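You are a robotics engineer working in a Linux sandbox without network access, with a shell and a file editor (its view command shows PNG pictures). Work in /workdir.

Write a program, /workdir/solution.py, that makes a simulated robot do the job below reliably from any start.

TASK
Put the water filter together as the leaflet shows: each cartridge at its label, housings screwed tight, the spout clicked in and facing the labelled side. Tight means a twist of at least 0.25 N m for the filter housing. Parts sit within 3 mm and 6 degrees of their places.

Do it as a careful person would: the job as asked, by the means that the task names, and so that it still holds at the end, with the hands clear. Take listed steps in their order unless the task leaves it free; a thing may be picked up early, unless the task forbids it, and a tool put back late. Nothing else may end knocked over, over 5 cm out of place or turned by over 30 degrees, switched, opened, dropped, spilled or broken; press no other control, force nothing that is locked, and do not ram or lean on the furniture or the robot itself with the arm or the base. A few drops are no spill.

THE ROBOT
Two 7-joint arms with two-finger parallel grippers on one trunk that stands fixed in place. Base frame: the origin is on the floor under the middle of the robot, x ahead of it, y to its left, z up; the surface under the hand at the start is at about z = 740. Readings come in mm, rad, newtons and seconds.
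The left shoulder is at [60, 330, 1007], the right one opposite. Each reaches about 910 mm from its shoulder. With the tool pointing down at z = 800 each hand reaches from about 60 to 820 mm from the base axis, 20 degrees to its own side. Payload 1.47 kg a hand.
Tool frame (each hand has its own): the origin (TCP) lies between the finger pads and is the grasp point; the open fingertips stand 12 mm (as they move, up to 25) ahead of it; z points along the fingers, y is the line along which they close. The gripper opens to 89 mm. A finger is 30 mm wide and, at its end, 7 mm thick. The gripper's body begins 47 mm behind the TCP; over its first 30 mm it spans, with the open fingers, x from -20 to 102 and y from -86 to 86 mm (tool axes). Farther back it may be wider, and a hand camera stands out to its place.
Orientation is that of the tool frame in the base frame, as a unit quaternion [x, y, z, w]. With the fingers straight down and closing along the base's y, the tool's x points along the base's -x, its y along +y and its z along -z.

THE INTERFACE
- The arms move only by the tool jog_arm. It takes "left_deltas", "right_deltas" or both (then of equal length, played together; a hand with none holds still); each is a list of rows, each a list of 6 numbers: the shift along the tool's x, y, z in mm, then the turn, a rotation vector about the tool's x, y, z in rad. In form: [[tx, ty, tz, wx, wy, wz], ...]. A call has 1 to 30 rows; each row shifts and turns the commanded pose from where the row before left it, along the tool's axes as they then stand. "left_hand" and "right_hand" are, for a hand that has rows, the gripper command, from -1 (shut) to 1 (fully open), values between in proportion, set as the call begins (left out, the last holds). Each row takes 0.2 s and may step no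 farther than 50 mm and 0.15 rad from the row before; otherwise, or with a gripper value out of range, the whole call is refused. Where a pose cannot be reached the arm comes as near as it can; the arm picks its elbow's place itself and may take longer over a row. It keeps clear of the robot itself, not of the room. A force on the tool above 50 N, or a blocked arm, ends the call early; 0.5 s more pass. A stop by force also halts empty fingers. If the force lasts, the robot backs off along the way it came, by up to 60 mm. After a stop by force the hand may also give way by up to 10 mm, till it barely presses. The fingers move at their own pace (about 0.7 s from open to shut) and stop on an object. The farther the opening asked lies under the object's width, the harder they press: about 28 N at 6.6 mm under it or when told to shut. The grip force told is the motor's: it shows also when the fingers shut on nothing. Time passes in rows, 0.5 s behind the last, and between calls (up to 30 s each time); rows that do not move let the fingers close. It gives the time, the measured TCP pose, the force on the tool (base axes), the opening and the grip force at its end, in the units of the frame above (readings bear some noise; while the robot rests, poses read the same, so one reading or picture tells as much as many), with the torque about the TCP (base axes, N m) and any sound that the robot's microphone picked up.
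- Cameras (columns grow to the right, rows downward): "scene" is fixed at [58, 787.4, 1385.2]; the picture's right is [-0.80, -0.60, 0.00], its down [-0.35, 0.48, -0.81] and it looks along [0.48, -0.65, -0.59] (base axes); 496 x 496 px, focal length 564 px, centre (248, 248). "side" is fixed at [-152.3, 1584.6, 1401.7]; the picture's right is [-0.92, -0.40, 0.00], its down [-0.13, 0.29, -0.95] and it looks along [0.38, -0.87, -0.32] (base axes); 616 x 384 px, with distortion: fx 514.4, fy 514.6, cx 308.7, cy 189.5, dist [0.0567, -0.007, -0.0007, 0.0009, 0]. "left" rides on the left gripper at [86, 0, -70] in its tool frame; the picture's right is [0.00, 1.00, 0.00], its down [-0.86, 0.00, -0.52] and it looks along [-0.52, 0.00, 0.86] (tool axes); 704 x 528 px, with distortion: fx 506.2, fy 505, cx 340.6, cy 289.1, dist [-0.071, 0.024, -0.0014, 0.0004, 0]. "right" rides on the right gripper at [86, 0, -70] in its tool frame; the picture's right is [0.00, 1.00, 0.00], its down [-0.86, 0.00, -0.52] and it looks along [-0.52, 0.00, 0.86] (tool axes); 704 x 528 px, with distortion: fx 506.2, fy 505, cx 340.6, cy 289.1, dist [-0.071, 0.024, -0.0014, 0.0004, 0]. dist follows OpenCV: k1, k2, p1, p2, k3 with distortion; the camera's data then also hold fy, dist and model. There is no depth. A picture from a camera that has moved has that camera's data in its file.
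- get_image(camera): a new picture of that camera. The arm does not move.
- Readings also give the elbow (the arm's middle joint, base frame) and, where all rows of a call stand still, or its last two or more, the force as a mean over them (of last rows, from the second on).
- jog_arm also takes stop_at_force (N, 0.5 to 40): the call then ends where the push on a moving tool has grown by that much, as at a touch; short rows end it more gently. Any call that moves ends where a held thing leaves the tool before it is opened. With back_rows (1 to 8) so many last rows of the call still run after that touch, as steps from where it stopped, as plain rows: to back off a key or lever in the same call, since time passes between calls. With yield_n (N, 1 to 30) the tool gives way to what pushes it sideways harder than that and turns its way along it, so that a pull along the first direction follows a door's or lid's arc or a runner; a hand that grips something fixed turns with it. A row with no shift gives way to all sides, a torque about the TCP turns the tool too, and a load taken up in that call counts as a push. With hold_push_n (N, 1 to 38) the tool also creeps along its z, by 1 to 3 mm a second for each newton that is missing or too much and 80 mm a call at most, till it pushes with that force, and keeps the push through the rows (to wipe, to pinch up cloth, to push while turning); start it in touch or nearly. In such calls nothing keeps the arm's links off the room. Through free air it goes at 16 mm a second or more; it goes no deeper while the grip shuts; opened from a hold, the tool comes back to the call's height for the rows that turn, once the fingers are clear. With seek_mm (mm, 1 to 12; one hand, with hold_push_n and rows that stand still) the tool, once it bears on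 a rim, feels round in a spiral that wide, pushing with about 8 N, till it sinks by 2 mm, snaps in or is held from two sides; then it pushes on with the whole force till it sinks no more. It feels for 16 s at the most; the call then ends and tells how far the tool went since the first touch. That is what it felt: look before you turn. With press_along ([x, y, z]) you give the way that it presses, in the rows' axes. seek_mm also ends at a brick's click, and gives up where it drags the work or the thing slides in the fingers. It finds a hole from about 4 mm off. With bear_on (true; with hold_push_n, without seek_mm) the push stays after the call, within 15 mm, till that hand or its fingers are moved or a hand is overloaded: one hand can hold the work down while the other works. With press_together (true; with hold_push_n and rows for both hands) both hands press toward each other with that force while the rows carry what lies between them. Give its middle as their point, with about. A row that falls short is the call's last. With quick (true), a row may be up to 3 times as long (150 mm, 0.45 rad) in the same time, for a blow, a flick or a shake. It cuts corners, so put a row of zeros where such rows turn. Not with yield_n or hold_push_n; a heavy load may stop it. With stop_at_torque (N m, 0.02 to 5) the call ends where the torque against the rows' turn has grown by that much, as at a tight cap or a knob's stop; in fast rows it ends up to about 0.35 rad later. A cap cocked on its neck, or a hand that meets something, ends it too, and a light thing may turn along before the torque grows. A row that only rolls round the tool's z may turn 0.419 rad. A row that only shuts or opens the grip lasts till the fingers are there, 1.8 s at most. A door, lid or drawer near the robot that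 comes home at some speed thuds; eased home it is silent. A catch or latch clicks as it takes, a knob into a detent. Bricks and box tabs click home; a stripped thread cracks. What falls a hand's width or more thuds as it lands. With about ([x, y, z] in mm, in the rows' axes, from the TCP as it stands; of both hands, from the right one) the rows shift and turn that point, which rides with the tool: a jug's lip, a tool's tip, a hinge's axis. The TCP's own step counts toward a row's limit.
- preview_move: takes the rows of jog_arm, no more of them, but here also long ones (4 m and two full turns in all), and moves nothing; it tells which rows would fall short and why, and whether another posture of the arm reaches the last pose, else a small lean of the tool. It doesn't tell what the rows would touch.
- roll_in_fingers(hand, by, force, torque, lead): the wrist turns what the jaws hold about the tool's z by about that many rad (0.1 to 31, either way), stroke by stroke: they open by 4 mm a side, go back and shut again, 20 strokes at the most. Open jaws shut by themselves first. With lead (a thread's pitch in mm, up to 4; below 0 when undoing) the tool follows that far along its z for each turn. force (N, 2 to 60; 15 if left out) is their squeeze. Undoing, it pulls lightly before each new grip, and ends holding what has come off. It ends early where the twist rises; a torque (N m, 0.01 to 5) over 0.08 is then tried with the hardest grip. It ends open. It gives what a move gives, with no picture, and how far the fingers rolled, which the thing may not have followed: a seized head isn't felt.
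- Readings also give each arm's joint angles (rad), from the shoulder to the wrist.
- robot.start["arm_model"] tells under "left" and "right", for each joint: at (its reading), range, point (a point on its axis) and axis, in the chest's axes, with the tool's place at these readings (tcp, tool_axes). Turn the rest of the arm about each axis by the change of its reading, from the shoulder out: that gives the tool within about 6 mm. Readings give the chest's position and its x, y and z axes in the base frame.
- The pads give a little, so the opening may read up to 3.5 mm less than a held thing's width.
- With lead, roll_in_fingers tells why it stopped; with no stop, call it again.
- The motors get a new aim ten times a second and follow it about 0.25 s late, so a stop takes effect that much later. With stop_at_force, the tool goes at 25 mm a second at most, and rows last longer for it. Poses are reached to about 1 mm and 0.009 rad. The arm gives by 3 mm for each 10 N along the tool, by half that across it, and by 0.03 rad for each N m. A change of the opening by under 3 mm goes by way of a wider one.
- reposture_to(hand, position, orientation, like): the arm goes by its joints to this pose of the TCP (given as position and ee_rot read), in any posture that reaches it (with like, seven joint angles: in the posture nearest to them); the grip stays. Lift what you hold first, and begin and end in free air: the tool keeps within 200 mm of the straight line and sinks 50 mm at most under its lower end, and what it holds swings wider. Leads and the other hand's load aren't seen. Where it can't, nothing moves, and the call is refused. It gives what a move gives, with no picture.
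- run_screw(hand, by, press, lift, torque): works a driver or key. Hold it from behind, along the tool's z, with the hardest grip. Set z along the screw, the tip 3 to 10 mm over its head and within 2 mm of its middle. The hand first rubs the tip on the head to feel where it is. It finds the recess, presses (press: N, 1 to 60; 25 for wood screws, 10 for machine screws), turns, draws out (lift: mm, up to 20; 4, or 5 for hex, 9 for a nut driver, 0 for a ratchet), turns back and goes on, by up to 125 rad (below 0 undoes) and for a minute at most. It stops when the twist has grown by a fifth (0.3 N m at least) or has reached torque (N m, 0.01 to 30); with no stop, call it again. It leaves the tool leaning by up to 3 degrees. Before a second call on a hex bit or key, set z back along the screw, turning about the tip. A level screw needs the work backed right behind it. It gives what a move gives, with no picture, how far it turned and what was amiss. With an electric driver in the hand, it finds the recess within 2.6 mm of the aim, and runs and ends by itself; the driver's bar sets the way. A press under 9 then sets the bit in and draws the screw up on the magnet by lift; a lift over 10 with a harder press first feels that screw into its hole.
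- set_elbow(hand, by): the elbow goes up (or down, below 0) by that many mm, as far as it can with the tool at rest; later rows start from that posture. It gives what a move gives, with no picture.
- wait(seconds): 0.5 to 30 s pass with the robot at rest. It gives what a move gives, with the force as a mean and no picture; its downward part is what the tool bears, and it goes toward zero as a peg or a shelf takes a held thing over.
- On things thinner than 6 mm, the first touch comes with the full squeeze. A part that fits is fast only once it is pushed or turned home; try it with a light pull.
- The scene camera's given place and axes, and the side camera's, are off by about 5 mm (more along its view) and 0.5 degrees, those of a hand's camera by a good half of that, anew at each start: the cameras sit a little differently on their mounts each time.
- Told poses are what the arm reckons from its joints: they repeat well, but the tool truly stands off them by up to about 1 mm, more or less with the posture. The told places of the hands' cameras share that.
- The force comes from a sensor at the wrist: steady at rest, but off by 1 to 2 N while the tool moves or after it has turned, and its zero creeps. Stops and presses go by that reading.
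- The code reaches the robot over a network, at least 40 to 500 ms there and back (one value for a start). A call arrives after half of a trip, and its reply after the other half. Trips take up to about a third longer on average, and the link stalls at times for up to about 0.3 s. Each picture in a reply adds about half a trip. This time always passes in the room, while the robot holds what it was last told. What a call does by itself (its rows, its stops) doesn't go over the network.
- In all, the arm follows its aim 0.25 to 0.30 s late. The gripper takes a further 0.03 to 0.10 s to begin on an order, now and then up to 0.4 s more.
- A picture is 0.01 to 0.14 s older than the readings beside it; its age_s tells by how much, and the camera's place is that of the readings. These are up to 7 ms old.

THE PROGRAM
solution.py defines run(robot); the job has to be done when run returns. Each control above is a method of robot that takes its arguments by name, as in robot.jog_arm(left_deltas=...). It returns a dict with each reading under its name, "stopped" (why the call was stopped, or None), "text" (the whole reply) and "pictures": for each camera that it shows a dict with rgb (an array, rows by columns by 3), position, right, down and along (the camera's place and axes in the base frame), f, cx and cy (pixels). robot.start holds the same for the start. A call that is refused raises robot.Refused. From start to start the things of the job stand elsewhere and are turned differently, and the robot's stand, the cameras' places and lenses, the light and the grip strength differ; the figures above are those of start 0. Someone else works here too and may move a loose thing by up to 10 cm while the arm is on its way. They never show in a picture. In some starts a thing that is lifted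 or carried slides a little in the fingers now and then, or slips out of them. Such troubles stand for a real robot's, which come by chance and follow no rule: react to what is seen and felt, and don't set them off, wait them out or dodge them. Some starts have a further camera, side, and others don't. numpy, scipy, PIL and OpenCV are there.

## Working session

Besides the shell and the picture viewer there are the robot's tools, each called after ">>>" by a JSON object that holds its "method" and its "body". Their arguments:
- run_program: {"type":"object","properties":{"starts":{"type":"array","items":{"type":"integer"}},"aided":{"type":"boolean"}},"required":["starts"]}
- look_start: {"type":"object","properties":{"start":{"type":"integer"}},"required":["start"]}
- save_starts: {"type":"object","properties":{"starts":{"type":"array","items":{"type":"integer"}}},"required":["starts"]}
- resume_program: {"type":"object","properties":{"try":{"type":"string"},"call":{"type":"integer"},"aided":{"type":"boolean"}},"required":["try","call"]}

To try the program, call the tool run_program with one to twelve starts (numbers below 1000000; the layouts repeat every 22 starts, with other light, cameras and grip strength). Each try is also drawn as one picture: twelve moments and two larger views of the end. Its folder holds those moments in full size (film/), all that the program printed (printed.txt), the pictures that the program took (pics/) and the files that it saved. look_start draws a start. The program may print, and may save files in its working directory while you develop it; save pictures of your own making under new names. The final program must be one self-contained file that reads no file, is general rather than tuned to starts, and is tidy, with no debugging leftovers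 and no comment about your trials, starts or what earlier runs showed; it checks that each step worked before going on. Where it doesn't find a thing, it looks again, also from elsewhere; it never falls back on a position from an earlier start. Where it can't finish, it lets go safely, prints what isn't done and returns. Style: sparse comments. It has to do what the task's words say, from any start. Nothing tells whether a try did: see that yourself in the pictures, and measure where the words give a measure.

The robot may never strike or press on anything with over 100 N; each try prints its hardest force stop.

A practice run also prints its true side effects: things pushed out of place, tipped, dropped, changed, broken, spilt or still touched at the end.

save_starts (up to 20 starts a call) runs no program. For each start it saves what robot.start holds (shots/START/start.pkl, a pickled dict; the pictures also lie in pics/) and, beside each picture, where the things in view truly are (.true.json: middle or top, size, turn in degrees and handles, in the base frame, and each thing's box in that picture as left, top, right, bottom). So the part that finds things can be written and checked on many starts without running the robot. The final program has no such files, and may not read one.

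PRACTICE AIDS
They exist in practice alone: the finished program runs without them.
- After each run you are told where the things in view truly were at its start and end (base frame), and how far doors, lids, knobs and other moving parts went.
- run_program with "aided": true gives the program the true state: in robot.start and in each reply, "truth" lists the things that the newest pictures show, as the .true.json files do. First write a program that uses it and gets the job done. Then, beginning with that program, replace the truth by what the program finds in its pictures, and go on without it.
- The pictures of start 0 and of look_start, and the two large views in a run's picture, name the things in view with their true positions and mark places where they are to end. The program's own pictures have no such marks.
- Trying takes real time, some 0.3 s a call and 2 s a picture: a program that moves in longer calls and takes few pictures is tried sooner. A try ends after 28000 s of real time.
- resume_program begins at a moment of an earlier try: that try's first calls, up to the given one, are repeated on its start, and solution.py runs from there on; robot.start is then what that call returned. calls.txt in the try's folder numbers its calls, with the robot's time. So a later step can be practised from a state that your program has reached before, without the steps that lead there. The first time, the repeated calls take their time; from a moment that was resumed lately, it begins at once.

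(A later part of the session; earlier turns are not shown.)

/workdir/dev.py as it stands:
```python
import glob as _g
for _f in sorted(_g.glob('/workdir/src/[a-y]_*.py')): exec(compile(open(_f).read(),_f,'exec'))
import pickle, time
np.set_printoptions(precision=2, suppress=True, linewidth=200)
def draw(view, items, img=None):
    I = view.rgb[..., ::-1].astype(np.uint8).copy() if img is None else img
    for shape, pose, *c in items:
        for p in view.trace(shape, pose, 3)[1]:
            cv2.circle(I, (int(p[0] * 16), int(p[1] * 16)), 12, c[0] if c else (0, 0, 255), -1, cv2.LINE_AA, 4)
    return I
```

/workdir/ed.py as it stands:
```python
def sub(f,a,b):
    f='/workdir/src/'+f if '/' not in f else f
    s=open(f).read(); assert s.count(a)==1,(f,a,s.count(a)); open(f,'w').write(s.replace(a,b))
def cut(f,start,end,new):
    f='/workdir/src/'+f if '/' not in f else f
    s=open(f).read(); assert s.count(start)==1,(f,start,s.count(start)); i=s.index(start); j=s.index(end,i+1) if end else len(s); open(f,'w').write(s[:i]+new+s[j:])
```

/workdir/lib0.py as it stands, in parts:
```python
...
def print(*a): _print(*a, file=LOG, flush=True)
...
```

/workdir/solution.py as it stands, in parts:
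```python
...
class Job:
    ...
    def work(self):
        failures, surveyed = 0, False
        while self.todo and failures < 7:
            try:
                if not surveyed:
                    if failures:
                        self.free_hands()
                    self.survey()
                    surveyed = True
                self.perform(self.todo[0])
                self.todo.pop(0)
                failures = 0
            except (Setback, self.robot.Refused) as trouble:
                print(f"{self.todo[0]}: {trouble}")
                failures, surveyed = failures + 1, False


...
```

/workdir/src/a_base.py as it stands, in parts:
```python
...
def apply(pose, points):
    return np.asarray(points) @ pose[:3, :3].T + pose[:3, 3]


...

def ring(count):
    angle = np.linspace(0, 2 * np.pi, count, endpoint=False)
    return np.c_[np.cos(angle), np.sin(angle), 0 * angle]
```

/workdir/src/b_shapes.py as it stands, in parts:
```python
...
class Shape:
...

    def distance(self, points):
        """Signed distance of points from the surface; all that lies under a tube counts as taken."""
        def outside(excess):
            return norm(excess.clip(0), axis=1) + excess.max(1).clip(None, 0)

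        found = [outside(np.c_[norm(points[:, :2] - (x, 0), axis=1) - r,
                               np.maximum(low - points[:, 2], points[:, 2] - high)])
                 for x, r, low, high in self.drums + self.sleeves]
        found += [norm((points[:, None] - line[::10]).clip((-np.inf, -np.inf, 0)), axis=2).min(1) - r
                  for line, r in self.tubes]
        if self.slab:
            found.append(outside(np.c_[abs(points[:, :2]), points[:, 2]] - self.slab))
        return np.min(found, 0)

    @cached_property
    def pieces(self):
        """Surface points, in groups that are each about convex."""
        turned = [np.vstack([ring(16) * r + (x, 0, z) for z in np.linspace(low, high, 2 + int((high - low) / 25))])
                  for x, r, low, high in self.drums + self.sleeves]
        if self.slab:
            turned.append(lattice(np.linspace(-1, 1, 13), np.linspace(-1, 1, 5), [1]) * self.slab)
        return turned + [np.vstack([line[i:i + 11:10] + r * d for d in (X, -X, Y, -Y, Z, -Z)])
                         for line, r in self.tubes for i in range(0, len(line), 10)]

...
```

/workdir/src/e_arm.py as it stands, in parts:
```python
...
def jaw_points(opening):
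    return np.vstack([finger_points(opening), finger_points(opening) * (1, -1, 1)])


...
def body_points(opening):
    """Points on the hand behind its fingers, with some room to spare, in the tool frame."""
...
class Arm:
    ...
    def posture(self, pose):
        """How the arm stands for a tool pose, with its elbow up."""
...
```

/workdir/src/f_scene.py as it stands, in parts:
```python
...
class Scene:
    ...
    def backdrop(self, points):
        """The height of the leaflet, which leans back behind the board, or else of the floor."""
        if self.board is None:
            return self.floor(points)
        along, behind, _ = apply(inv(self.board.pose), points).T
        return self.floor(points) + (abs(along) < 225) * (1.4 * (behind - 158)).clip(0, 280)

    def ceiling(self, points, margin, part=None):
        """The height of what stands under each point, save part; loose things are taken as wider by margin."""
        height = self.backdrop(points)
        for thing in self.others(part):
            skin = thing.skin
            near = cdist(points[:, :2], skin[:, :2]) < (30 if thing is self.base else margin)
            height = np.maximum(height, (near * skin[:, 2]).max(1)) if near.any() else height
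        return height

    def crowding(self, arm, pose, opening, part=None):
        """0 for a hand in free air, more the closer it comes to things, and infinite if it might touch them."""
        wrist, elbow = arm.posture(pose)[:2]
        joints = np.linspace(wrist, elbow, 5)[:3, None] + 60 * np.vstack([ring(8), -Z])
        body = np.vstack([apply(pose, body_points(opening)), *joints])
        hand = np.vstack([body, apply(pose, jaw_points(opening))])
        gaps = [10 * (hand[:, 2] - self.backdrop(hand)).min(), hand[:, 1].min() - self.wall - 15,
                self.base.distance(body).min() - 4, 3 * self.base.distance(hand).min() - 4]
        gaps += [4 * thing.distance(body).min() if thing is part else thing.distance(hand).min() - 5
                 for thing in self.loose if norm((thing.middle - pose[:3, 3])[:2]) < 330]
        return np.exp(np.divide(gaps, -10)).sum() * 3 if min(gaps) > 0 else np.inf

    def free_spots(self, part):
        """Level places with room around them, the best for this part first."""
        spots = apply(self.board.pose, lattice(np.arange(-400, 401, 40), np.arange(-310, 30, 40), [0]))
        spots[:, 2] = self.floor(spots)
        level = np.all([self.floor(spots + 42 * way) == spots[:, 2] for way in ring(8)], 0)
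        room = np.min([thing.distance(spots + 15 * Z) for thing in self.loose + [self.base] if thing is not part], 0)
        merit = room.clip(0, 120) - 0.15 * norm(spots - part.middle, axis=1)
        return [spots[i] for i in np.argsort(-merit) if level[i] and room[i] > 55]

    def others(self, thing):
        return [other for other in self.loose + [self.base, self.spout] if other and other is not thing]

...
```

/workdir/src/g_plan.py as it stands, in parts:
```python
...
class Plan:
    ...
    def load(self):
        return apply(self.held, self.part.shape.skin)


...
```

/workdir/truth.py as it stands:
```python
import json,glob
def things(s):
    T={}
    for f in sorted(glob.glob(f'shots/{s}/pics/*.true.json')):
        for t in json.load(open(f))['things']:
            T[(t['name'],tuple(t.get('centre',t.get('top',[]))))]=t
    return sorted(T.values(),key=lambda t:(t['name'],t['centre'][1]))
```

```bash
cd /workdir; cat > tmp/a.py <<'EOF'
from ed import *
cut('b_shapes.py','    def distance(self, points):','    @cached_property\n    def pieces','''    def distance(self, points):
        """Signed distance of points from the surface; all that lies under a tube counts as taken."""
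        def outside(*excess):
            return np.sqrt(sum(np.maximum(e, 0) ** 2 for e in excess)) + np.minimum(np.max(excess, 0), 0)

        (px, py, pz), found = points.T, []
        if self.drums:
            x, r, low, high = np.transpose(self.drums + self.sleeves)[..., None]
            found.append(outside(np.hypot(px - x, py) - r, np.maximum(low - pz, pz - high)).min(0))
        for line, r in self.tubes:
            x, y, z = line[::10].T[..., None]
            found.append(np.sqrt(((px - x) ** 2 + (py - y) ** 2 + np.maximum(pz - z, 0) ** 2).min(0)) - r)
        if self.slab:
            found.append(outside(abs(px) - self.slab[0], abs(py) - self.slab[1], pz - self.slab[2]))
        return np.min(found, 0)

''')
cut('f_scene.py','    def ceiling(','    def free_spots','''    def ceiling(self, points, margin, part=None):
        """The height of what stands under each point, save part; loose things are taken as wider by margin."""
        height, low, high = self.backdrop(points), points.min(0), points.max(0)
        for thing in self.others(part):
            skin, reach = thing.skin, 30 if thing is self.base else margin
            skin = skin[((skin > low - reach) & (skin < high + reach))[:, :2].all(1)]
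            if len(skin):
                height = np.maximum(height, ((cdist(points[:, :2], skin[:, :2]) < reach) * skin[:, 2]).max(1))
        return height

    def crowding(self, arm, pose, opening, part=None):
        """0 for a hand in free air, more the closer it comes to things, and infinite if it might touch them."""
        wrist, elbow = arm.posture(pose)[:2]
        joints = np.linspace(wrist, elbow, 5)[:3, None] + 60 * np.vstack([ring(8), -Z])
        body = np.vstack([apply(pose, body_points(opening)), *joints])
        hand = np.vstack([body, apply(pose, jaw_points(opening))])
        to_base = self.base.distance(hand)
        gaps = [10 * (hand[:, 2] - self.backdrop(hand)).min(), hand[:, 1].min() - self.wall - 15,
                to_base[:len(body)].min() - 4, 3 * to_base.min() - 4]
        gaps += [4 * thing.distance(body).min() if thing is part else thing.distance(hand).min() - 5
                 for thing in self.loose if cdist(hand, [thing.middle]).min() < thing.kind.middle + 100]
        return np.exp(np.divide(gaps, -10)).sum() * 3 if min(gaps) > 0 else np.inf

''')
sub('a_base.py','def ring(count):','@cache\ndef ring(count):')
EOF
./py tmp/a.py; cat py; ./py -m cProfile -s tottime dry.py 3 2>&1 | head -40 | cut -c1-200; ./py -c "
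import pickle,numpy as np
s=pickle.load(open('shots/0/start.pkl','rb'))
for h in 'left','right':
  m=s['arm_model'][h]
  for k in m: print(h,k,np.round(m[k],2).tolist())
"
```

```text
#!/bin/bash
cd /workdir; rm -f tmp/m.png; PYTHONPATH=/workdir:$PYTHONPATH exec python3 "$@"
3 165.0 13 sea:l1 sea:l1 sea:l5(210/-8>75/-8) sed:l0 car:l0 min:l0 bun:l0 bun:l0 bun:l1 hou:l2 hou:r1 hou:l0 hou:r3 spo:r4 | wall 86 rep 4 cpu 45
         32152488 function calls (32111405 primitive calls) in 45.518 seconds

   Ordered by: internal time

   ncalls  tottime  percall  cumtime  percall filename:lineno(function)
    57598    3.918    0.000   13.760    0.000 e_arm.py:72(posture)
    46168    3.667    0.000    6.429    0.000 b_shapes.py:70(distance)
  1318955    3.362    0.000    5.748    0.000 _linalg.py:2623(norm)
  1514029    2.726    0.000    2.726    0.000 {method 'reduce' of 'numpy.ufunc' objects}
   303510    2.591    0.000    3.258    0.000 a_base.py:37(turn)
    69246    2.205    0.000    2.205    0.000 {built-in method scipy.spatial._distance_pybind.cdist_euclidean}
   922787    2.012    0.000    6.280    0.000 a_base.py:23(unit)
   416864    1.608    0.000    1.666    0.000 a_base.py:44(apply)
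     3903    1.377    0.000    4.005    0.001 f_scene.py:31(ceiling)
   806372    1.197    0.000    1.591    0.000 a_base.py:27(cross)
    17967    0.997    0.000    7.148    0.000 e_arm.py:149(chain)
    34752    0.971    0.000    3.727    0.000 a_base.py:48(rotvec_of)
   458887    0.819    0.000    1.133    0.000 _twodim_base_impl.py:176(eye)
   102999    0.728    0.000    1.572    0.000 _linalg.py:557(inv)
    36515    0.701    0.000    1.435    0.000 numeric.py:2373(isclose)
    15306    0.573    0.000   15.919    0.001 f_scene.py:41(crowding)
   982004    0.553    0.000    0.553    0.000 {built-in method numpy.array}
    60218    0.472    0.000    1.727    0.000 b_shapes.py:72(outside)
   192069    0.449    0.000    0.449    0.000 _methods.py:98(_clip)
    33443    0.418    0.000    0.683    0.000 _index_tricks_impl.py:344(__getitem__)
   195961    0.402    0.000    0.402    0.000 b_shapes.py:73(<genexpr>)
  2116087    0.364    0.000    0.364    0.000 {built-in method numpy.asarray}
    17996    0.359    0.000    0.552    0.000 _linalg.py:1689(svd)
    63609    0.324    0.000    0.403    0.000 fromnumeric.py:41(_wrapit)
    19113    0.324    0.000    1.138    0.000 numeric.py:1556(cross)
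   396168    0.322    0.000    0.322    0.000 {method 'dot' of 'numpy.ndarray' objects}
  1596984    0.316    0.000    0.336    0.000 {built-in method builtins.isinstance}
  2261807    0.306    0.000    0.306    0.000 {built-in method builtins.issubclass}
    77846    0.281    0.000    0.717    0.000 {built-in method builtins.sum}
   115599    0.277    0.000    0.429    0.000 numeric.py:1420(normalize_axis_tuple)
     4477    0.269    0.000    7.565    0.002 e_arm.py:159(follow)
    16834    0.258    0.000    0.471    0.000 function_base.py:26(linspace)
    44779    0.252    0.000    1.422    0.000 e_arm.py:10(tool_pose)
   129555    0.245    0.000    0.812    0.000 g_plan.py:55(<genexpr>)
left at [0.93, -0.35, -0.46, 2.02, -0.15, 1.44, -2.63]
left range [[-3.05, 3.05], [-2.02, 2.06], [-3.05, 3.05], [-0.05, 3.16], [-3.05, 3.05], [-1.66, 3.11], [-3.05, 3.05]]
left point [[60.0, 330.0, 0.0], [60.0, 330.0, 0.0], [0.3, 409.8, 275.5], [45.4, 388.3, 291.5], [355.8, 227.0, 322.7], [355.8, 227.0, 322.7], [422.1, 189.7, 225.7]]
left axis [[0.0, 0.0, -1.0], [0.8, 0.6, 0.0], [0.2, -0.27, -0.94], [0.47, 0.87, -0.15], [-0.86, 0.49, 0.13], [0.49, 0.87, 0.0], [-0.0, 0.0, 1.0]]Traceback (most recent call last):
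  File "<string>", line 6, in <module>
    for k in m: print(h,k,np.round(m[k],2).tolist())
                          ~~~~~~~~^^^^^^^^
    return _wrapfunc(a, 'round', decimals=decimals, out=out)
    return _wrapit(obj, method, *args, **kwds)
    result = getattr(arr, method)(*args, **kwds)
numpy._core._exceptions._UFuncOutputCastingError: Cannot cast ufunc 'multiply' output from dtype('float64') to dtype('bool') with casting rule 'same_kind'
```

```bash
cd /workdir; ./mk && sed -i 's/failures < 7/failures < 3/' solution.py
```

```text
(no output)
```

>>> {"method": "run_program", "body": {"starts": [2,3,8], "aided": true}}

```text
start 2: the program ran to its end; ended at 460 s after 184 calls; force stops 0; side effects: none; picture: runs/014_start2/film.png
truly, at the start (base frame, mm): housing seal middle [718.0, 115.0, 758.0], turned -90.0 degrees; sediment cartridge middle [486.0, 403.0, 800.0], turned -4.0 degrees; cartridge bung middle [501.0, 29.0, 763.0], turned 131.0 degrees; housing seal middle [718.0, 15.0, 758.0], turned -90.0 degrees; carbon cartridge middle [591.0, 523.0, 792.0], turned -77.0 degrees; cartridge bung middle [751.0, 255.0, 763.0], turned -27.0 degrees; housing seal middle [718.0, -85.0, 758.0], turned -90.0 degrees; mineral cartridge middle [409.0, 224.0, 792.0], turned 170.0 degrees; cartridge bung middle [551.0, 396.0, 763.0], turned -7.0 degrees; filter housing middle [477.0, -108.0, 820.0], turned -113.0 degrees; filter housing middle [527.0, -343.0, 820.0], turned -179.0 degrees; filter housing middle [605.0, -228.0, 820.0], turned -153.0 degrees; filter spout middle [710.0, -298.0, 852.0], turned -160.0 degrees; filter base middle [593.0, 15.0, 783.0], turned -90.0 degrees; prep board middle [613.0, 15.0, 757.0], turned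 -90.0 degrees
truly, at the end (base frame, mm): housing seal middle [593.0, 125.0, 783.0], turned -84.0 degrees; sediment cartridge middle [486.0, 403.0, 800.0], turned -4.0 degrees; cartridge bung middle [501.0, 29.0, 763.0], turned 131.0 degrees; housing seal middle [593.0, -45.0, 783.0], turned 157.0 degrees; carbon cartridge middle [591.0, 523.0, 792.0], turned -77.0 degrees; cartridge bung middle [751.0, 255.0, 763.0], turned -27.0 degrees; housing seal middle [593.0, 40.0, 783.0], turned -84.0 degrees; mineral cartridge middle [409.0, 224.0, 792.0], turned 170.0 degrees; cartridge bung middle [551.0, 396.0, 763.0], turned -7.0 degrees; filter housing middle [477.0, -108.0, 820.0], turned -113.0 degrees; filter housing middle [527.0, -343.0, 820.0], turned -179.0 degrees; filter housing middle [605.0, -228.0, 820.0], turned -153.0 degrees; filter spout middle [710.0, -298.0, 852.0], turned -160.0 degrees
sediment cartridge at place 1: a bung is no longer where it was seen
sediment cartridge at place 1: a bung is no longer where it was seen
sediment cartridge at place 1: a bung is no longer where it was seen
Not done: sediment cartridge at place 1, carbon cartridge at place 2, mineral cartridge at place 3, bung at place 1, bung at place 2, bung at place 3, housing at place 1, housing at place 2, housing at place 3, spout
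t 460 cpu 398 calls 184 wall 135

start 3: the program ran to its end; ended at 665 s after 276 calls; force stops 0; side effects: none; picture: runs/014_start3/film.png
truly, at the start (base frame, mm): housing seal middle [718.0, 265.0, 758.0], turned -90.0 degrees; sediment cartridge middle [352.0, 450.0, 792.0], turned -124.0 degrees; cartridge bung middle [528.0, 488.0, 763.0], turned -64.0 degrees; housing seal middle [718.0, 165.0, 758.0], turned -90.0 degrees; carbon cartridge middle [508.0, 592.0, 800.0], turned -74.0 degrees; cartridge bung middle [488.0, 255.0, 763.0], turned -35.0 degrees; housing seal middle [718.0, 65.0, 758.0], turned -90.0 degrees; mineral cartridge middle [539.0, 399.0, 800.0], turned -70.0 degrees; cartridge bung middle [709.0, 435.0, 763.0], turned 91.0 degrees; filter housing middle [499.0, -92.0, 820.0], turned 169.0 degrees; filter housing middle [611.0, -217.0, 820.0], turned 105.0 degrees; filter housing middle [690.0, -31.0, 820.0], turned 167.0 degrees; filter spout middle [710.0, -148.0, 852.0], turned -160.0 degrees; filter base middle [593.0, 165.0, 783.0], turned -90.0 degrees; prep board middle [613.0, 165.0, 757.0], turned -90.0 degrees
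truly, at the end (base frame, mm): housing seal middle [593.0, 275.0, 783.0], turned -144.0 degrees; sediment cartridge middle [593.0, 276.0, 851.0], turned -155.0 degrees; cartridge bung middle [528.0, 488.0, 763.0], turned -64.0 degrees; housing seal middle [593.0, 190.0, 783.0], turned -138.0 degrees; carbon cartridge middle [508.0, 592.0, 800.0], turned -74.0 degrees; cartridge bung middle [488.0, 255.0, 763.0], turned -35.0 degrees; housing seal middle [593.0, 105.0, 783.0], turned -148.0 degrees; mineral cartridge middle [539.0, 399.0, 800.0], turned -70.0 degrees; cartridge bung middle [709.0, 435.0, 763.0], turned 91.0 degrees; filter housing middle [499.0, -92.0, 820.0], turned 169.0 degrees; filter housing middle [611.0, -217.0, 820.0], turned 105.0 degrees; filter housing middle [263.0, -24.0, 770.0], turned -147.0 degrees; filter spout middle [709.0, -149.0, 852.0], turned -160.0 degrees
seal at place 1: the base is no longer where it was seen
seal at place 3: the right arm did not get where it was sent (stopped in row 15 (right hand): the held thing left the tool; the commanded pose is now the measured one)
carbon cartridge at place 2: a bung is no longer where it was seen
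carbon cartridge at place 2: a bung is no longer where it was seen
carbon cartridge at place 2: a bung is no longer where it was seen
Not done: carbon cartridge at place 2, mineral cartridge at place 3, bung at place 1, bung at place 2, bung at place 3, housing at place 1, housing at place 2, housing at place 3, spout
t 665 cpu 393 calls 276 wall 85

start 8: the program ran to its end; ended at 447 s after 229 calls; force stops 0; side effects: none; picture: runs/014_start8/film.png
truly, at the start (base frame, mm): housing seal middle [718.0, 165.0, 758.0], turned -90.0 degrees; sediment cartridge middle [375.0, 315.0, 760.0], turned 90.0 degrees; cartridge bung middle [660.0, 416.0, 763.0], turned 178.0 degrees; housing seal middle [718.0, 65.0, 758.0], turned -90.0 degrees; carbon cartridge middle [529.0, 359.0, 800.0], turned 50.0 degrees; cartridge bung middle [729.0, 323.0, 763.0], turned -143.0 degrees; housing seal middle [718.0, -35.0, 758.0], turned -90.0 degrees; mineral cartridge middle [461.0, 210.0, 800.0], turned -166.0 degrees; cartridge bung middle [369.0, 446.0, 755.0], turned 137.0 degrees; filter housing middle [488.0, -213.0, 820.0], turned -4.0 degrees; filter housing middle [513.0, -334.0, 820.0], turned 26.0 degrees; filter housing middle [615.0, -187.0, 820.0], turned 15.0 degrees; filter spout middle [710.0, -248.0, 852.0], turned -160.0 degrees; filter base middle [593.0, 65.0, 783.0], turned -90.0 degrees; prep board middle [613.0, 65.0, 757.0], turned -90.0 degrees
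truly, at the end (base frame, mm): housing seal middle [593.0, 175.0, 783.0], turned -125.0 degrees; sediment cartridge middle [375.0, 315.0, 760.0], turned 90.0 degrees; cartridge bung middle [660.0, 416.0, 763.0], turned 178.0 degrees; housing seal middle [593.0, 90.0, 783.0], turned -156.0 degrees; carbon cartridge middle [529.0, 359.0, 800.0], turned 50.0 degrees; cartridge bung middle [729.0, 323.0, 763.0], turned -143.0 degrees; housing seal middle [593.0, 5.0, 783.0], turned -38.0 degrees; mineral cartridge middle [461.0, 210.0, 800.0], turned -166.0 degrees; cartridge bung middle [369.0, 446.0, 755.0], turned 137.0 degrees; filter housing middle [488.0, -213.0, 820.0], turned -4.0 degrees; filter housing middle [513.0, -334.0, 820.0], turned 26.0 degrees; filter housing middle [615.0, -187.0, 820.0], turned 15.0 degrees; filter spout middle [710.0, -248.0, 852.0], turned -160.0 degrees; filter base middle [593.0, 65.0, 783.0], turned -90.0 degrees
sediment cartridge at place 1: a sediment cartridge is no longer where it was seen
sediment cartridge at place 1: a sediment cartridge is no longer where it was seen
sediment cartridge at place 1: a sediment cartridge is no longer where it was seen
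Not done: sediment cartridge at place 1, carbon cartridge at place 2, mineral cartridge at place 3, bung at place 1, bung at place 2, bung at place 3, housing at place 1, housing at place 2, housing at place 3, spout
t 447 cpu 276 calls 229 wall 95
```

```bash
cd /workdir; ./lg 014_start3 0 230 150 | grep -v -E "near .* ok"
```

```text
0 survey 
0 look_for_base 
3 find base 1/1 11s [593.1 165.6 785.7] err [0.1 0.6 2.7] yaw -90.0;
4 reposture_to r [371.8,-123.7,1071.4] op 88.7 F [-0.2,-0.4,0.3] M [7 -3 0.] 
6 reposture_to r [371.8,-123.9,1071.1] op 88.7 F [0.1,-0.4,0.2] M [5 1 0.] 
29 fit#0 survey base ok 64/64 mv [-1.1 -0.5 -0.1] yaw -89.9 no truth
29 find bung 3/3 3s [708.3 433.7 761.5] err [-0.7 -1.3 -0.5] tilt 0; [487.4 253.9 762.3] err [-0.6 -1.1 0.3] tilt 0; [527.8 486.4 760.9] err [-0.2 -1.
29 find housing 3/3 3s [499.8 -91.4 817.9] err [0.8 0.6 -0.1] tilt 0; [690.8 -30.7 817.5] err [0.8 0.3 -0.5] tilt 0; [611.3 -216.9 817.7] err [0.3 0.1
29 find mineral cartridge 1/1 1s [538.7 397.8 798.9] err [-0.3 -1.2 -1.1] tilt 0;
29 find carbon cartridge 1/1 1s [508.2 590.6 799.] err [0.2 -1.4 -1.] tilt 0;
29 find seal 3/3 1s [715.6 262.7 756.6] err [-2.4 -2.3 -1.4] tilt 0; [718.5 165.5 757.9] err [0.5 0.5 -0.1] tilt 0; [718.6 65.7 758.] err [0.6 0.7 -0.
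29 find sediment cartridge 1/1 2s [351.7 448.4 791.5] err [-0.3 -1.6 -0.5] tilt 0;
29 find spout 1/1 18s [719.5 -182.5 851.1] err [-1.5 -0.2 -1.2] tilt 2 yaw -160.0;
29 cpu survey 46
29 perform seal at place 1
29 pick seal left cost 1.1 take [715.6 262.7 773.3] 180/0 give [591.6 275.1 810.3] 150/-1
33 fit#2 part seal ok 97/97 mv [2.3 1.8 0.2] tilt 0.4 err [-0.1 -0.5 -1.2] 
36 fit#3 part seal ok 97/97 mv [-0.2 -0.1 0.1] tilt 0.2 err [-0.4 -0.6 -1.1] 
39 l [717.8,264.9,774.6] op 58.0 F [-0.2,0.3,0.1] M [-6 -2 1.] 
39 insert seal at place 1
42 fit#4 load seal ok 97/97/97 mv [-0 -0.1 0.3] tilt 1.6 err [-0.2 -0.6 -0.6] tilt 2
42 fit#5 base base ok 43/44 mv [1.3 -1 -0.6] yaw -89.8 err [0.6 -0.9 2.] yaw -90.0
45 fit#6 load seal ok 97/98/98 mv [-0.5 0.1 1.3] tilt 2.8 err [-0.4 -0.3 -1.3] tilt 3
45 fit#7 base base NO 38/42 mv [-0.2 0.2 -1.2] yaw -89.7 err [0.5 -0.7 0.8] yaw -90.0
45 SETBACK the base is no longer where it was seen ['insert:1422','sight:1413','base:1307']
45 free_hands 
45 set_down 
48 fit#8 load seal ok 97/97/97 mv [0.1 0 0.] tilt 0.1 err [0.8 -0.5 -1.2] 
51 fit#9 load seal ok 93/93/93 mv [0.1 -0 0.1] tilt 0.5 err [0.7 -0.6 -1.1] tilt 1
53 l [719.0,263.4,772.9] op 58.0 F [0.0,0.0,0.1] M [1 -1 0.] STOP16 
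53 release 
54 l [718.9,263.4,772.8] op 71.9 F [0.1,-0.4,-0.1] M [6 2 0.] 
56 l [718.8,263.6,806.0] op 84.0 F [-0.1,-0.1,-0.2] M [1 -1 0.] 
58 r [339.9,-242.6,1089.9] op 88.7 F [-0.4,0.0,1.0] M [-4 -7 0.] 
59 survey 
81 fit#10 survey base ok 66/66 mv [-0.9 1.1 -2.1] yaw -89.9 err [-0.4 0.2 -0.1] yaw -90.0
81 find bung 3/3 5s [528.2 486.9 761.] err [0.2 -1.1 -1.] tilt 0; [708.9 433.8 761.9] err [-0.1 -1.2 -0.1] tilt 0; [488 255.2 762.1] err [-0 0.2 0.1] 
81 find housing 3/3 4s [690.5 -30.6 817.7] err [0.5 0.4 -0.3] tilt 0; [611.3 -216.7 818.9] err [0.3 0.3 0.9] tilt 0; [499.6 -91.9 818.3] err [0.6 0.1 
81 find mineral cartridge 1/1 1s [538.9 397.8 798.6] err [-0.1 -1.2 -1.4] tilt 0;
81 find carbon cartridge 1/1 2s [508.8 591 799.8] err [0.8 -1 -0.2] tilt 0;
81 find seal 3/3 1s [715.5 162.6 758.] err [-2.5 -2.4 -0.] tilt 0; [715 261.4 758.3] err [-3 -3.6 0.3] tilt 0; [715.4 63.5 758.1] err [-2.6 -1.5 0.1] 
81 find sediment cartridge 1/1 3s [352.5 449.2 791.2] err [0.5 -0.8 -0.8] tilt 0;
81 find spout 1/1 24s [672.2 768 843.1] err [-40.6 880.1 -8.2] tilt 2 yaw -160.0;
81 cpu survey 48
81 perform seal at place 1
81 pick seal left cost 0.8 take [715 261.4 775.] 180/0 give [592.4 275.3 807.6] 150/0
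85 fit#12 part seal ok 95/95 mv [3.3 2.8 -1.] tilt 0.5 err [0.3 -0.8 -0.7] 
88 fit#13 part seal ok 95/95 mv [-0.2 0.2 -0.2] tilt 0.2 err [0 -0.6 -0.9] 
91 l [718.3,265.2,774.9] op 58.0 F [-0.4,-0.1,0.0] M [1 -6 1.] 
91 insert seal at place 1
94 fit#14 load seal ok 97/98/98 mv [0.1 0.1 0.3] tilt 1.5 err [0.1 -0.5 -1.1] tilt 2
94 fit#15 base base ok 67/67 mv [-0.3 -0.5 -0.7] yaw -90.0 err [-0.8 -0.4 -0.8] yaw -90.0
97 fit#16 load seal ok 95/95/95 mv [0.1 -0.1 0.2] tilt 0.4 err [-0.6 -0.7 -1.3] 
97 fit#17 base base ok 63/62 mv [-0.2 0 -0.1] yaw -90.0 err [-1 -0.4 -0.9] yaw -90.0
99 release 
100 l [592.9,274.9,808.5] op 71.9 F [-0.2,0.0,-0.1] M [0 -4 0.] 
101 in_place seal at place 1
102 fit#18 base base ok 70/71 mv [0.1 0.4 -0.2] yaw -90.1 err [-1 0 -1.1] yaw -90.0
102 fit#19 in_place seal ok 98 mv [0.5 -0 -0.4] err [-0.3 -0 -2.5] 
102 perform seal at place 2
102 pick seal left cost 0.8 take [715.5 162.6 774.7] 180/0 give [592 190.2 806.6] 150/0
105 fit#20 part seal ok 96/95 mv [2.8 2.1 -0.8] tilt 0.4 err [0.2 -0.3 -0.8] 
108 fit#21 part seal ok 96/97 mv [-0.3 -0.2 -0.2] tilt 0.2 err [-0.1 -0.5 -1.] 
111 l [718.5,165.8,774.9] op 58.0 F [-0.1,-0.4,-0.6] M [7 0 -1.] 
111 insert seal at place 2
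114 fit#22 load seal ok 97/97/97 mv [0.5 -0.4 0.1] tilt 1.8 err [-0 -0.5 -1.3] tilt 2
114 fit#23 base base ok 62/62 mv [0.3 -0.3 0.1] yaw -90.1 err [-0.7 -0.2 -1.] yaw -90.0
117 fit#24 load seal ok 97/97/97 mv [0.2 -0.1 0.2] tilt 0.3 err [-0.6 -0.6 -0.8] 
117 fit#25 base base ok 62/63 mv [-0.3 0.1 -0.2] yaw -90.1 err [-1 -0.1 -1.2] yaw -90.0
120 release 
121 l [591.8,190.3,807.2] op 71.9 F [-0.2,-0.4,0.4] M [5 -4 0.] 
122 in_place seal at place 2
123 fit#26 base base ok 72/72 mv [0.1 0.1 0.1] yaw -90.1 err [-0.9 -0 -1.1] yaw -90.0
123 fit#27 in_place seal ok 100 mv [0.1 -0.2 -0.1] err [-0.8 -0.2 -2.3] 
123 perform seal at place 3
123 clearing 
123 pick housing right cost 0.7 take [690.6 -30.5 868.8] 210/-8 give [343.1 3.3 864.5] 225/-8
127 fit#28 part hous ok 75/74 mv [0.7 0.7 0.3] err [1.2 1.1 0.] 
130 fit#30 part hous ok 68/68 mv [-0.6 0.3 0.] err [0.6 1.4 0.] 
135 r [690.8,-30.2,869.4] op 58.3 F [0.0,-0.3,0.3] M [2 1 2.] 
135 set_down 
137 r [352.4,1.7,983.2] op 0.0 F [0.9,-0.8,-3.0] M [13 10 2.] stopped in row 15 (right hand): the held thing left the tool heard: thud 
137 SETBACK the right arm did not get where it was sent (stopped in row 15 (right hand): the held thing left the tool; the commanded pose is now the m
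137 free_hands 
137 set_down 
138 SETBACK the housing is not properly in the fingers ['set_down:1389','travel:1213','check_grip:1349']
139 l [340.3,450.7,1092.1] op 84.0 F [0.9,-0.7,0.2] M [8 6 -2.] 
141 r [353.5,1.9,1038.4] op 12.1 F [0.0,-0.3,-0.3] M [6 0 0.] 
142 survey 
143 reposture_to r [353.7,1.9,1088.7] op 12.1 F [-0.2,-0.4,0.1] M [6 -3 0.] 
144 reposture_to r [353.8,1.8,1088.6] op 12.1 F [-0.3,0.2,-0.3] M [-2 -4 0.] 
166 fit#32 survey base ok 59/59 mv [0.1 -0.8 -1.4] yaw -90.0 err [-0.8 -0.8 -2.5] yaw -90.0
166 find bung 3/3 4s [527.2 488 760.7] err [-0.8 0 -1.3] tilt 0; [708.2 434.5 761.] err [-0.8 -0.5 -1.] tilt 0; [486.9 254.7 760.] err [-1.1 -0.3 -2.]
166 find housing 3/3 53s [263.6 -24.3 769.7]~ err [-0.5 1.4 -0.3] tilt 90 yaw -147.0; [499.3 -90 818.3] err [0.3 2 0.3] tilt 0; [611.7 -214.6 817.8] e
166 find mineral cartridge 1/1 1s [538.2 398.6 798.5] err [-0.8 -0.4 -1.5] tilt 0;
166 find carbon cartridge 1/1 1s [507.3 591.9 799.4] err [-0.7 -0.1 -0.6] tilt 0;
166 find seal 1/1 0s [719.7 65.6 757.9] err [1.7 0.6 -0.1] tilt 0;
166 find sediment cartridge 1/1 2s [351.7 449.9 791.2] err [-0.3 -0.1 -0.8] tilt 0;
166 find spout 1/1 17s [719.7 -181.3 851.] err [-0 2 -0.8] tilt 2 yaw -160.0;
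166 cpu survey 88
166 perform seal at place 3
166 pick seal left cost 1.1 take [717.4 66.2 774.5] 165/-8 give [590.4 105.8 805.] 135/-8
167 reposture_to r [449.4,62.3,1088.7] op 88.7 F [-0.6,-0.2,0.7] M [1 -7 1.] 
171 fit#34 part seal ok 87/86 mv [-1.2 -1 -0.5] tilt 0.3 err [0.4 -0.5 -0.5] 
174 fit#35 part seal ok 89/89 mv [-0.3 0.2 -0.2] tilt 0.3 err [0.1 -0.3 -0.8] 
177 l [715.3,65.6,775.1] op 57.7 F [0.1,0.0,0.3] M [0 1 0.] 
177 insert seal at place 3
180 fit#36 load seal ok 93/93/93 mv [-0.1 -0 0.] tilt 0.4 err [-0.5 -0.3 -0.9] tilt 1
180 fit#37 base base ok 60/60 mv [-0.5 1.1 0.5] yaw -90.0 err [-1.2 0.3 -2.] yaw -90.0
183 fit#38 load seal ok 96/96/95 mv [-0 -0 0.1] tilt 0.3 err [0.5 -0.3 -0.5] 
183 fit#39 base base ok 58/58 mv [0.2 -0.1 0.6] yaw -90.0 err [-0.9 0.3 -1.4] yaw -90.0
185 release 
186 l [591.4,107.7,808.0] op 71.6 F [0.6,0.0,0.0] M [0 7 -1.] 
187 in_place seal at place 3
188 fit#40 base base ok 71/71 mv [0.3 -0.2 0.2] yaw -90.0 err [-0.6 0.1 -1.2] yaw -90.0
188 fit#41 in_place seal ok 100 mv [0 -0.5 -0.2] err [-0.6 -0.4 -2.4] 
188 perform sediment cartridge at place 1
188 pick sediment cartridge left cost 0.1 take [351.7 449.9 817.4] 210/0 give [592.4 275.1 879.] 180/0
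191 fit#42 part sedi ok 79/79 mv [-0.3 -0.7 0.] err [-0.5 -0.8 -0.8] 
194 fit#43 part sedi ok 78/78 mv [0.2 -0.4 -0.1] err [-0.3 -1.2 -0.9] 
197 l [351.2,449.6,819.2] op 41.9 F [0.0,0.4,-0.2] M [-5 1 0.] 
197 insert sediment cartridge at place 1
200 fit#44 load sedi ok 61/73/83 mv [-0.2 -0.6 -12.1] tilt 0.6 err [-0.6 -0.3 -2.8] tilt 1
200 fit#45 base base ok 71/70 mv [0.2 -0.3 0.1] yaw -90.2 err [-0.8 -0.2 -1.1] yaw -90.0
203 fit#46 load sedi ok 91/89/89 mv [0.3 0 0.5] tilt 0.4 err [-0.4 -0.2 -2.4] 
203 fit#47 base base ok 74/74 mv [0.3 0.1 0.1] yaw -90.2 err [-0.6 -0.1 -0.9] yaw -90.0
205 l [593.1,275.0,889.3] op 41.5 F [0.3,-0.1,0.6] M [-4 -2 0.] STOP15 
205 release 
206 l [593.0,275.1,889.3] op 56.1 F [-0.2,-0.1,0.2] M [2 -2 0.] 
207 in_place sediment cartridge at place 1
208 fit#48 base base ok 76/76 mv [-0.3 -0.1 -0.] yaw -90.2 err [-0.8 -0.3 -0.9] yaw -90.0
208 fit#49 in_place sedi ok 89 mv [-0.5 0.3 0.1] err [-0.9 -1 -1.3] 
208 perform carbon cartridge at place 2
208 pick carbon cartridge left cost 0.2 take [507.3 591.9 825.6] 210/0 give [592.3 189.7 879.3] 105/0
211 fit#50 part carb ok 86/85 mv [0.2 -0.6 -0.6] err [-0.4 -0.8 -1.1] 
211 fit#51 near bung out of sight
211 SETBACK a bung is no longer where it was seen ['pick:1356','part:1317']
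211 free_hands 
212 l [505.6,592.3,905.6] op 71.9 F [0.6,0.4,-0.2] M [-6 8 0.] 
214 r [340.0,-242.5,1090.4] op 88.7 F [-0.5,-0.7,0.6] M [10 -8 -4.] 
215 survey 
```

View /workdir/runs/014_start3/film.png

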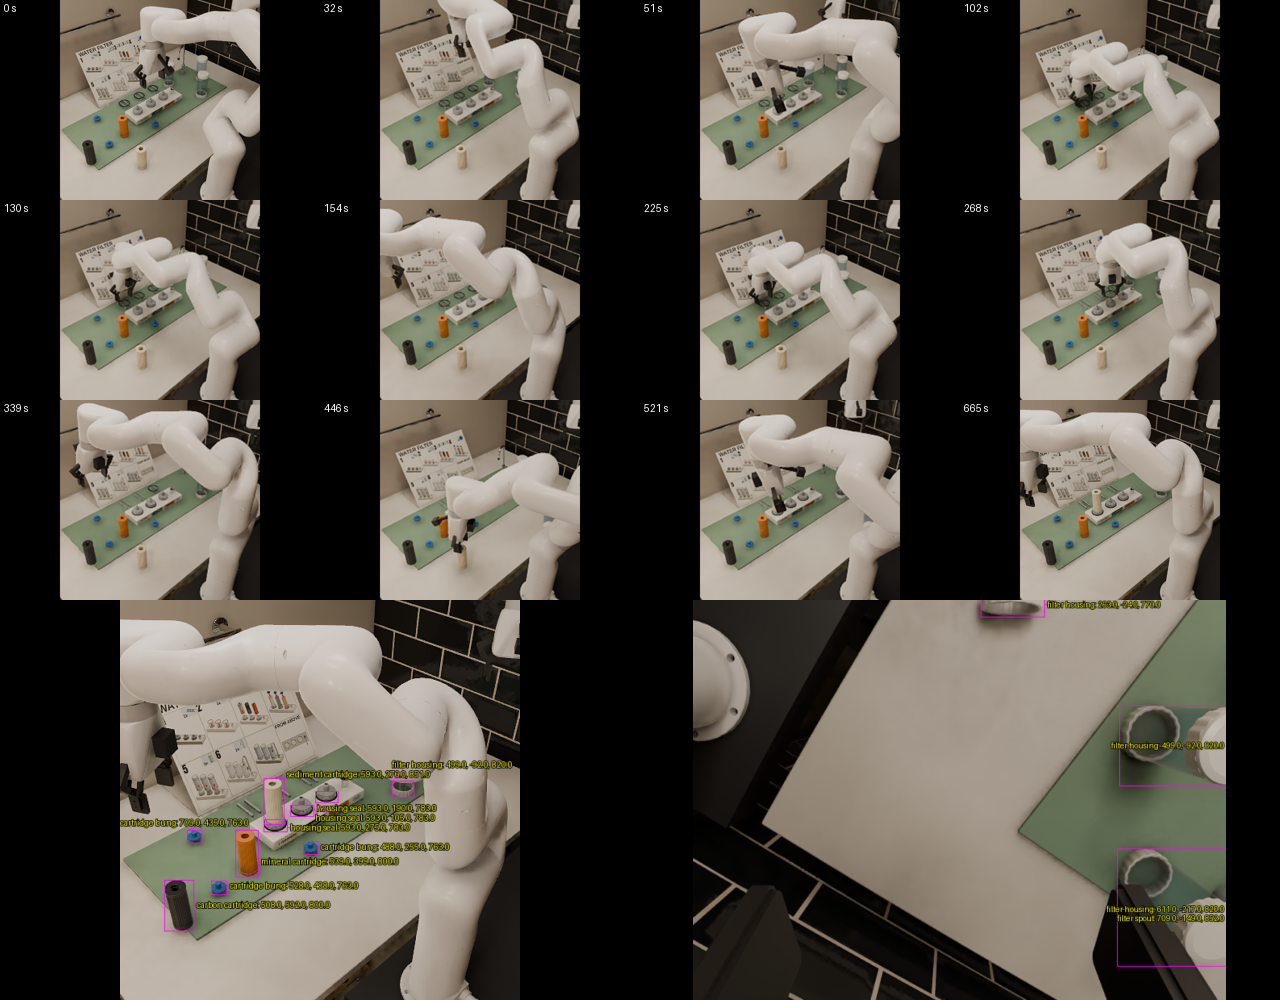

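```bash
cd /workdir; ./py rec.py 014_start3 5 7 15 17; ./lg 014_start8 100 150 150 | grep -v -E "near .* ok" | head -40
```

```text
114 pick carbon cartridge left cost 0.0 take [528.9 359.8 825.7] 180/0 give [339.9 66.6 822.2] 135/0
118 fit#26 part carb ok 90/90 mv [0.7 0.3 0.1] err [0.6 1.1 -0.3] 
118 fit#27 near sedi out of sight
118 SETBACK a sediment cartridge is no longer where it was seen ['pick:1356','part:1317']
118 free_hands 
119 l [527.4,359.6,904.9] op 71.2 F [0.1,-0.1,0.0] M [4 1 -2.] 
121 r [340.3,-337.8,1090.7] op 83.6 F [-0.1,0.0,-0.2] M [2 -1 -1.] 
122 survey 
144 fit#28 survey base ok 65/65 mv [0.8 0.5 -2.5] yaw -90.0 err [0.1 0.5 -1.5] yaw -90.0
144 find bung 3/3 3s [369.3 446.2 753.1] err [0.3 0.2 -0.9] tilt 0; [660.7 416.7 761.1] err [0.7 0.7 -0.9] tilt 0; [729.8 323.5 762.1] err [0.8 0.5 0.
144 find housing 3/3 5s [614.6 -187.4 817.2] err [-0.4 -0.4 -0.8] tilt 0; [511.6 -334 818.7] err [-1.4 0 0.7] tilt 0; [486.9 -213.7 818.7] err [-1.1 -
144 find mineral cartridge 1/1 1s [461.1 210.6 798.8] err [0.1 0.6 -1.2] tilt 0;
144 find carbon cartridge 1/1 2s [529.4 359.7 798.7] err [0.4 0.7 -1.3] tilt 0;
144 find sediment cartridge 1/1 38s [374.7 314.6 759.4]~ err [-0.3 -0.4 -0.6] tilt 90 yaw 90.0;
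144 find spout 1/1 27s [678.3 -547 843.] err [-37.4 -263.5 -8.5] tilt 2 yaw -160.0;
144 cpu survey 84
144 perform sediment cartridge at place 1
147 clearing 
```

View /workdir/tmp/m.png

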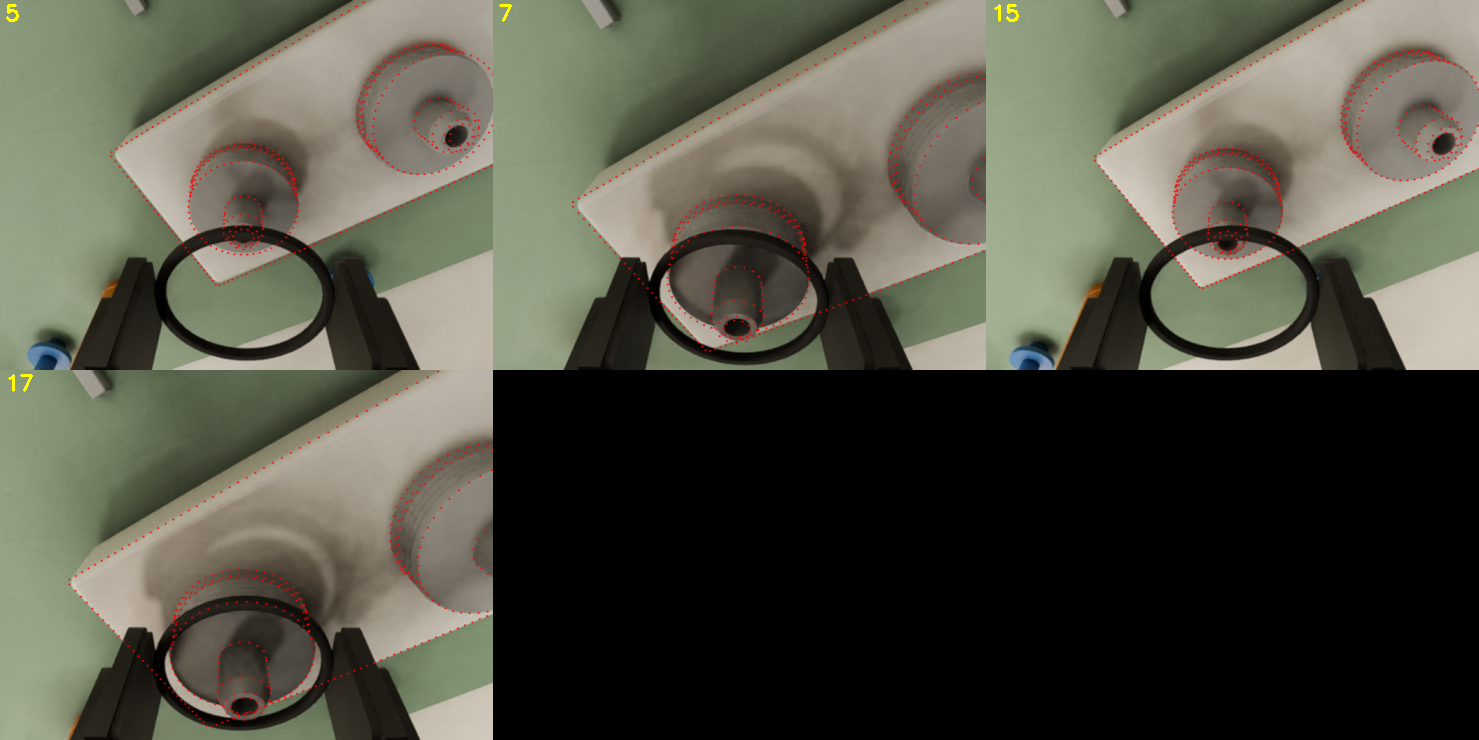

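```bash
cd /workdir; cat findtest.py truth.py montage.py; grep -h "find spout" runs/01[1-4]*/log.txt | cut -c1-140
```

```text
import dev
from dev import *
from truth import things
import montage, sys
class R: pass
def load(f):
    d=pickle.load(open(f+'/survey.pkl','rb'))
    s=int(f.split('start')[1])
    pics=d[0] if isinstance(d,tuple) else d
    r=R(); r.start=d[1] if isinstance(d,tuple) else pickle.load(open(f'shots/{s}/start.pkl','rb'))
    sc=Scene(); views=[]
    for h in HANDS:
        a=Arm(r,h,sc)
        views+=a.calibrate([View(p,camera_pose(p),camera_pose(p)@inv(MOUNT),OPEN) for hh,p in pics if hh==h])
    return s,sc,views
def err(p,T):
    kind=p.kind
    m=p.middle+(p.pose[:3,0]*36 if kind is SPOUTS else 0)
    c=[t for t in T if kind.name.split()[0] in t['name'] and (kind is not HOUSINGS or 'seal' not in t['name'])]
    t=min(c,key=lambda t:norm(t['centre']-m)) if c else None
    return (m-t['centre']).round(1) if t else m
if __name__=='__main__':
  ofit=dev.fit
  for f in sys.argv[1:]:
    s,sc,views=load(f); T=things(s%22)
    def lfit(shape,pose,vs,play,pivot,*a):
        p,sh=ofit(shape,pose,vs,play,pivot,*a)
        if shape is not BOARD and isinstance(shape,Shape):
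            e=err(Thing(shape,p,kind),T)
            L.append(('T' if norm(e)<12 else 'f')+str(int(sh*100))+'/'+str(int(100*sys._getframe(1).f_locals['score']))+(':%d'%(100*kind.tint(*np.vstack([v.colour[v.open*v.cover([Thing(shape,p,kind)])>0] for v in vs]).T).mean()) if shape is CARTRIDGE else str(p[:2,3].round())+str(round(Thing(shape,p).yaw/DEG)) if shape is SPOUT else '')) if sh>0.36 or norm(e)<12 else 0
        return p,sh
    dev.fit=lfit
    t0=time.time(); kind=BASES; L=[]
    sc.find_base(views[:1])
    print(s,'base',sc.base.foot,sc.base.yaw/DEG,'board',sc.board.foot,[k.name[:3] for k in sc.read_labels(views)],round(time.time()-t0,1),*L); L=[]
    for kind,n in ((BUNGS,3),(HOUSINGS,3),(MINERAL,1),(CARBON,1),(SEALS,3),(SEDIMENT,1),(SPOUTS,1)):
        t0=time.time()
        f=sc.find(kind,views,n); sc.loose+=f
        print('  ',kind.name[:8],'ok ' if len(f)==n and all(norm(err(p,T))<12 for p in f) else 'BAD',round(time.time()-t0),'s',*L,[round(np.degrees(np.arccos(p.axis[2]))) for p in f if not p.upright] or '',round(f[0].yaw/DEG) if kind is SPOUTS and f else ''); L=[]
    montage.montage([draw(v,[(t.shape,t.pose) for t in sc.loose+[sc.base,sc.board]]) for v in views],'tmp/m.png',4,0.6)
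import json,glob
def things(s):
    T={}
    for f in sorted(glob.glob(f'shots/{s}/pics/*.true.json')):
        for t in json.load(open(f))['things']:
            T[(t['name'],tuple(t.get('centre',t.get('top',[]))))]=t
    return sorted(T.values(),key=lambda t:(t['name'],t['centre'][1]))
import sys,cv2,numpy as np
def montage(files,out,cols,scale=1.0,labels=None):
    ims=[cv2.imread(f) if isinstance(f,str) else f for f in files]
    ims=[cv2.resize(i,None,fx=scale,fy=scale,interpolation=cv2.INTER_AREA if scale<1 else cv2.INTER_CUBIC) for i in ims]
    h=max(i.shape[0] for i in ims);w=max(i.shape[1] for i in ims)
    rows=(len(ims)+cols-1)//cols
    M=np.zeros((rows*h,cols*w,3),np.uint8)
    for k,i in enumerate(ims):
        if labels: cv2.putText(i,str(labels[k]),(5,20),0,0.7,(0,255,255),2)
        M[k//cols*h:k//cols*h+i.shape[0],k%cols*w:k%cols*w+i.shape[1]]=i
    cv2.imwrite(out,M)
if __name__=='__main__':
    montage(sys.argv[4:],sys.argv[1],int(sys.argv[2]),float(sys.argv[3]))
[29 46s]  find spout 1/1 19s [ 721.5 -231.8  850.8] err [-1.2 -0.1 -1.7] tilt 2 yaw -160.0;
[82 167s]  find spout 1/1 16s [ 723.  -231.7  851. ] err [-0.  -0.2 -0.3] tilt 2 yaw -160.0;
[162 327s]  find spout 1/1 16s [ 717.  -231.6  850.9] err [-2.9  0.7 -1. ] tilt 2 yaw -160.0;
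[185 391s]  find spout 1/1 27s [ 717.9 -232.   850.6] err [-2.4  0.2 -1.7] tilt 2 yaw -160.0;
[245 522s]  find spout 1/1 16s [ 722.5 -230.9  851. ] err [-1.5 -0.2 -0.4] tilt 2 yaw -160.0;
[268 597s]  find spout 1/1 28s [ 716.7 -231.1  850.9] err [-3.1  1.3 -0.7] tilt 2 yaw -160.0;
[29 48s]  find spout 1/1 17s [ 721.9 -232.   850.6] err [-0.8 -0.3 -2. ] tilt 2 yaw -160.0;
[97 186s]  find spout 1/1 16s [ 724.  -232.1  850.9] err [ 1.6 -0.7 -1. ] tilt 2 yaw -160.0;
[195 370s]  find spout 1/1 16s [ 720.6 -230.3  851. ] err [-1.6  1.2 -1.2] tilt 2 yaw -159.0;
[219 436s]  find spout 1/1 30s [ 717.8 -232.2  850.6] err [-2.5 -0.  -1.6] tilt 2 yaw -159.0;
[27 45s]  find spout 1/1 22s [ 716.2 -284.5  850.8] err [-3.3 -1.8 -1.3] tilt 2 yaw -160.0;
[113 204s]  find spout 1/1 19s [ 188.9 -289.4  843. ] err [-507.7   -6.6   -8.8] tilt 2 yaw -160.0;
[203 379s]  find spout 1/1 18s [ 717.1 -281.6  851.1] err [-2.7  1.8 -0.4] tilt 2 yaw -160.0;
[28 59s]  find spout 1/1 14s [ 722.  -380.5  850.8] err [-0.4  1.4 -2. ] tilt 2 yaw -160.0;
[96 227s]  find spout 1/1 17s [ 189.8 -520.2  843. ] err [-492.4 -149.4   -8.4] tilt 2 yaw -160.0;
[120 313s]  find spout 1/1 27s [ 719.5 -384.   850.7] err [-1.  -1.5 -1.4] tilt 2 yaw -160.0;
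[28 49s]  find spout 1/1 20s [ 722.9 -329.4  851.3] err [ 0.5  2.4 -1.1] tilt 2 yaw -160.0;
[120 251s]  find spout 1/1 29s [ 765.6 -230.5  851. ] err [21.9 54.6 -0.7] tilt 2 yaw -160.0;
[152 347s]  find spout 1/1 23s [ 717.8 -327.3  851.1] err [-3.2  5.   0.2] tilt 2 yaw -160.0;
[176 412s]  find spout 1/1 33s [ 719.4 -329.8  851.2] err [-1.8  2.4 -0.7] tilt 2 yaw -160.0;
[29 57s]  find spout 1/1 18s [ 719.5 -182.5  851.1] err [-1.5 -0.2 -1.2] tilt 2 yaw -160.0;
[81 180s]  find spout 1/1 24s [672.2 768.  843.1] err [-40.6 880.1  -8.2] tilt 2 yaw -160.0;
[166 368s]  find spout 1/1 17s [ 719.7 -181.3  851. ] err [-0.   2.  -0.8] tilt 2 yaw -160.0;
[237 523s]  find spout 1/1 22s [ 722.5 -181.9  851.5] err [ 1.3  0.9 -1.4] tilt 2 yaw -160.0;
[268 614s]  find spout 1/1 24s [671.3 768.3 843.1] err [-40.5 881.4  -8.2] tilt 2 yaw -160.0;
[28 47s]  find spout 1/1 21s [ 715.2 -284.   851.3] err [-4.2 -1.3 -0.8] tilt 2 yaw -160.0;
[144 259s]  find spout 1/1 27s [ 678.3 -547.   843. ] err [ -37.4 -263.5   -8.5] tilt 2 yaw -160.0;
[196 374s]  find spout 1/1 17s [ 727.6 -276.7  851. ] err [ 1.7  3.6 -0.7] tilt 2 yaw -160.0;
```

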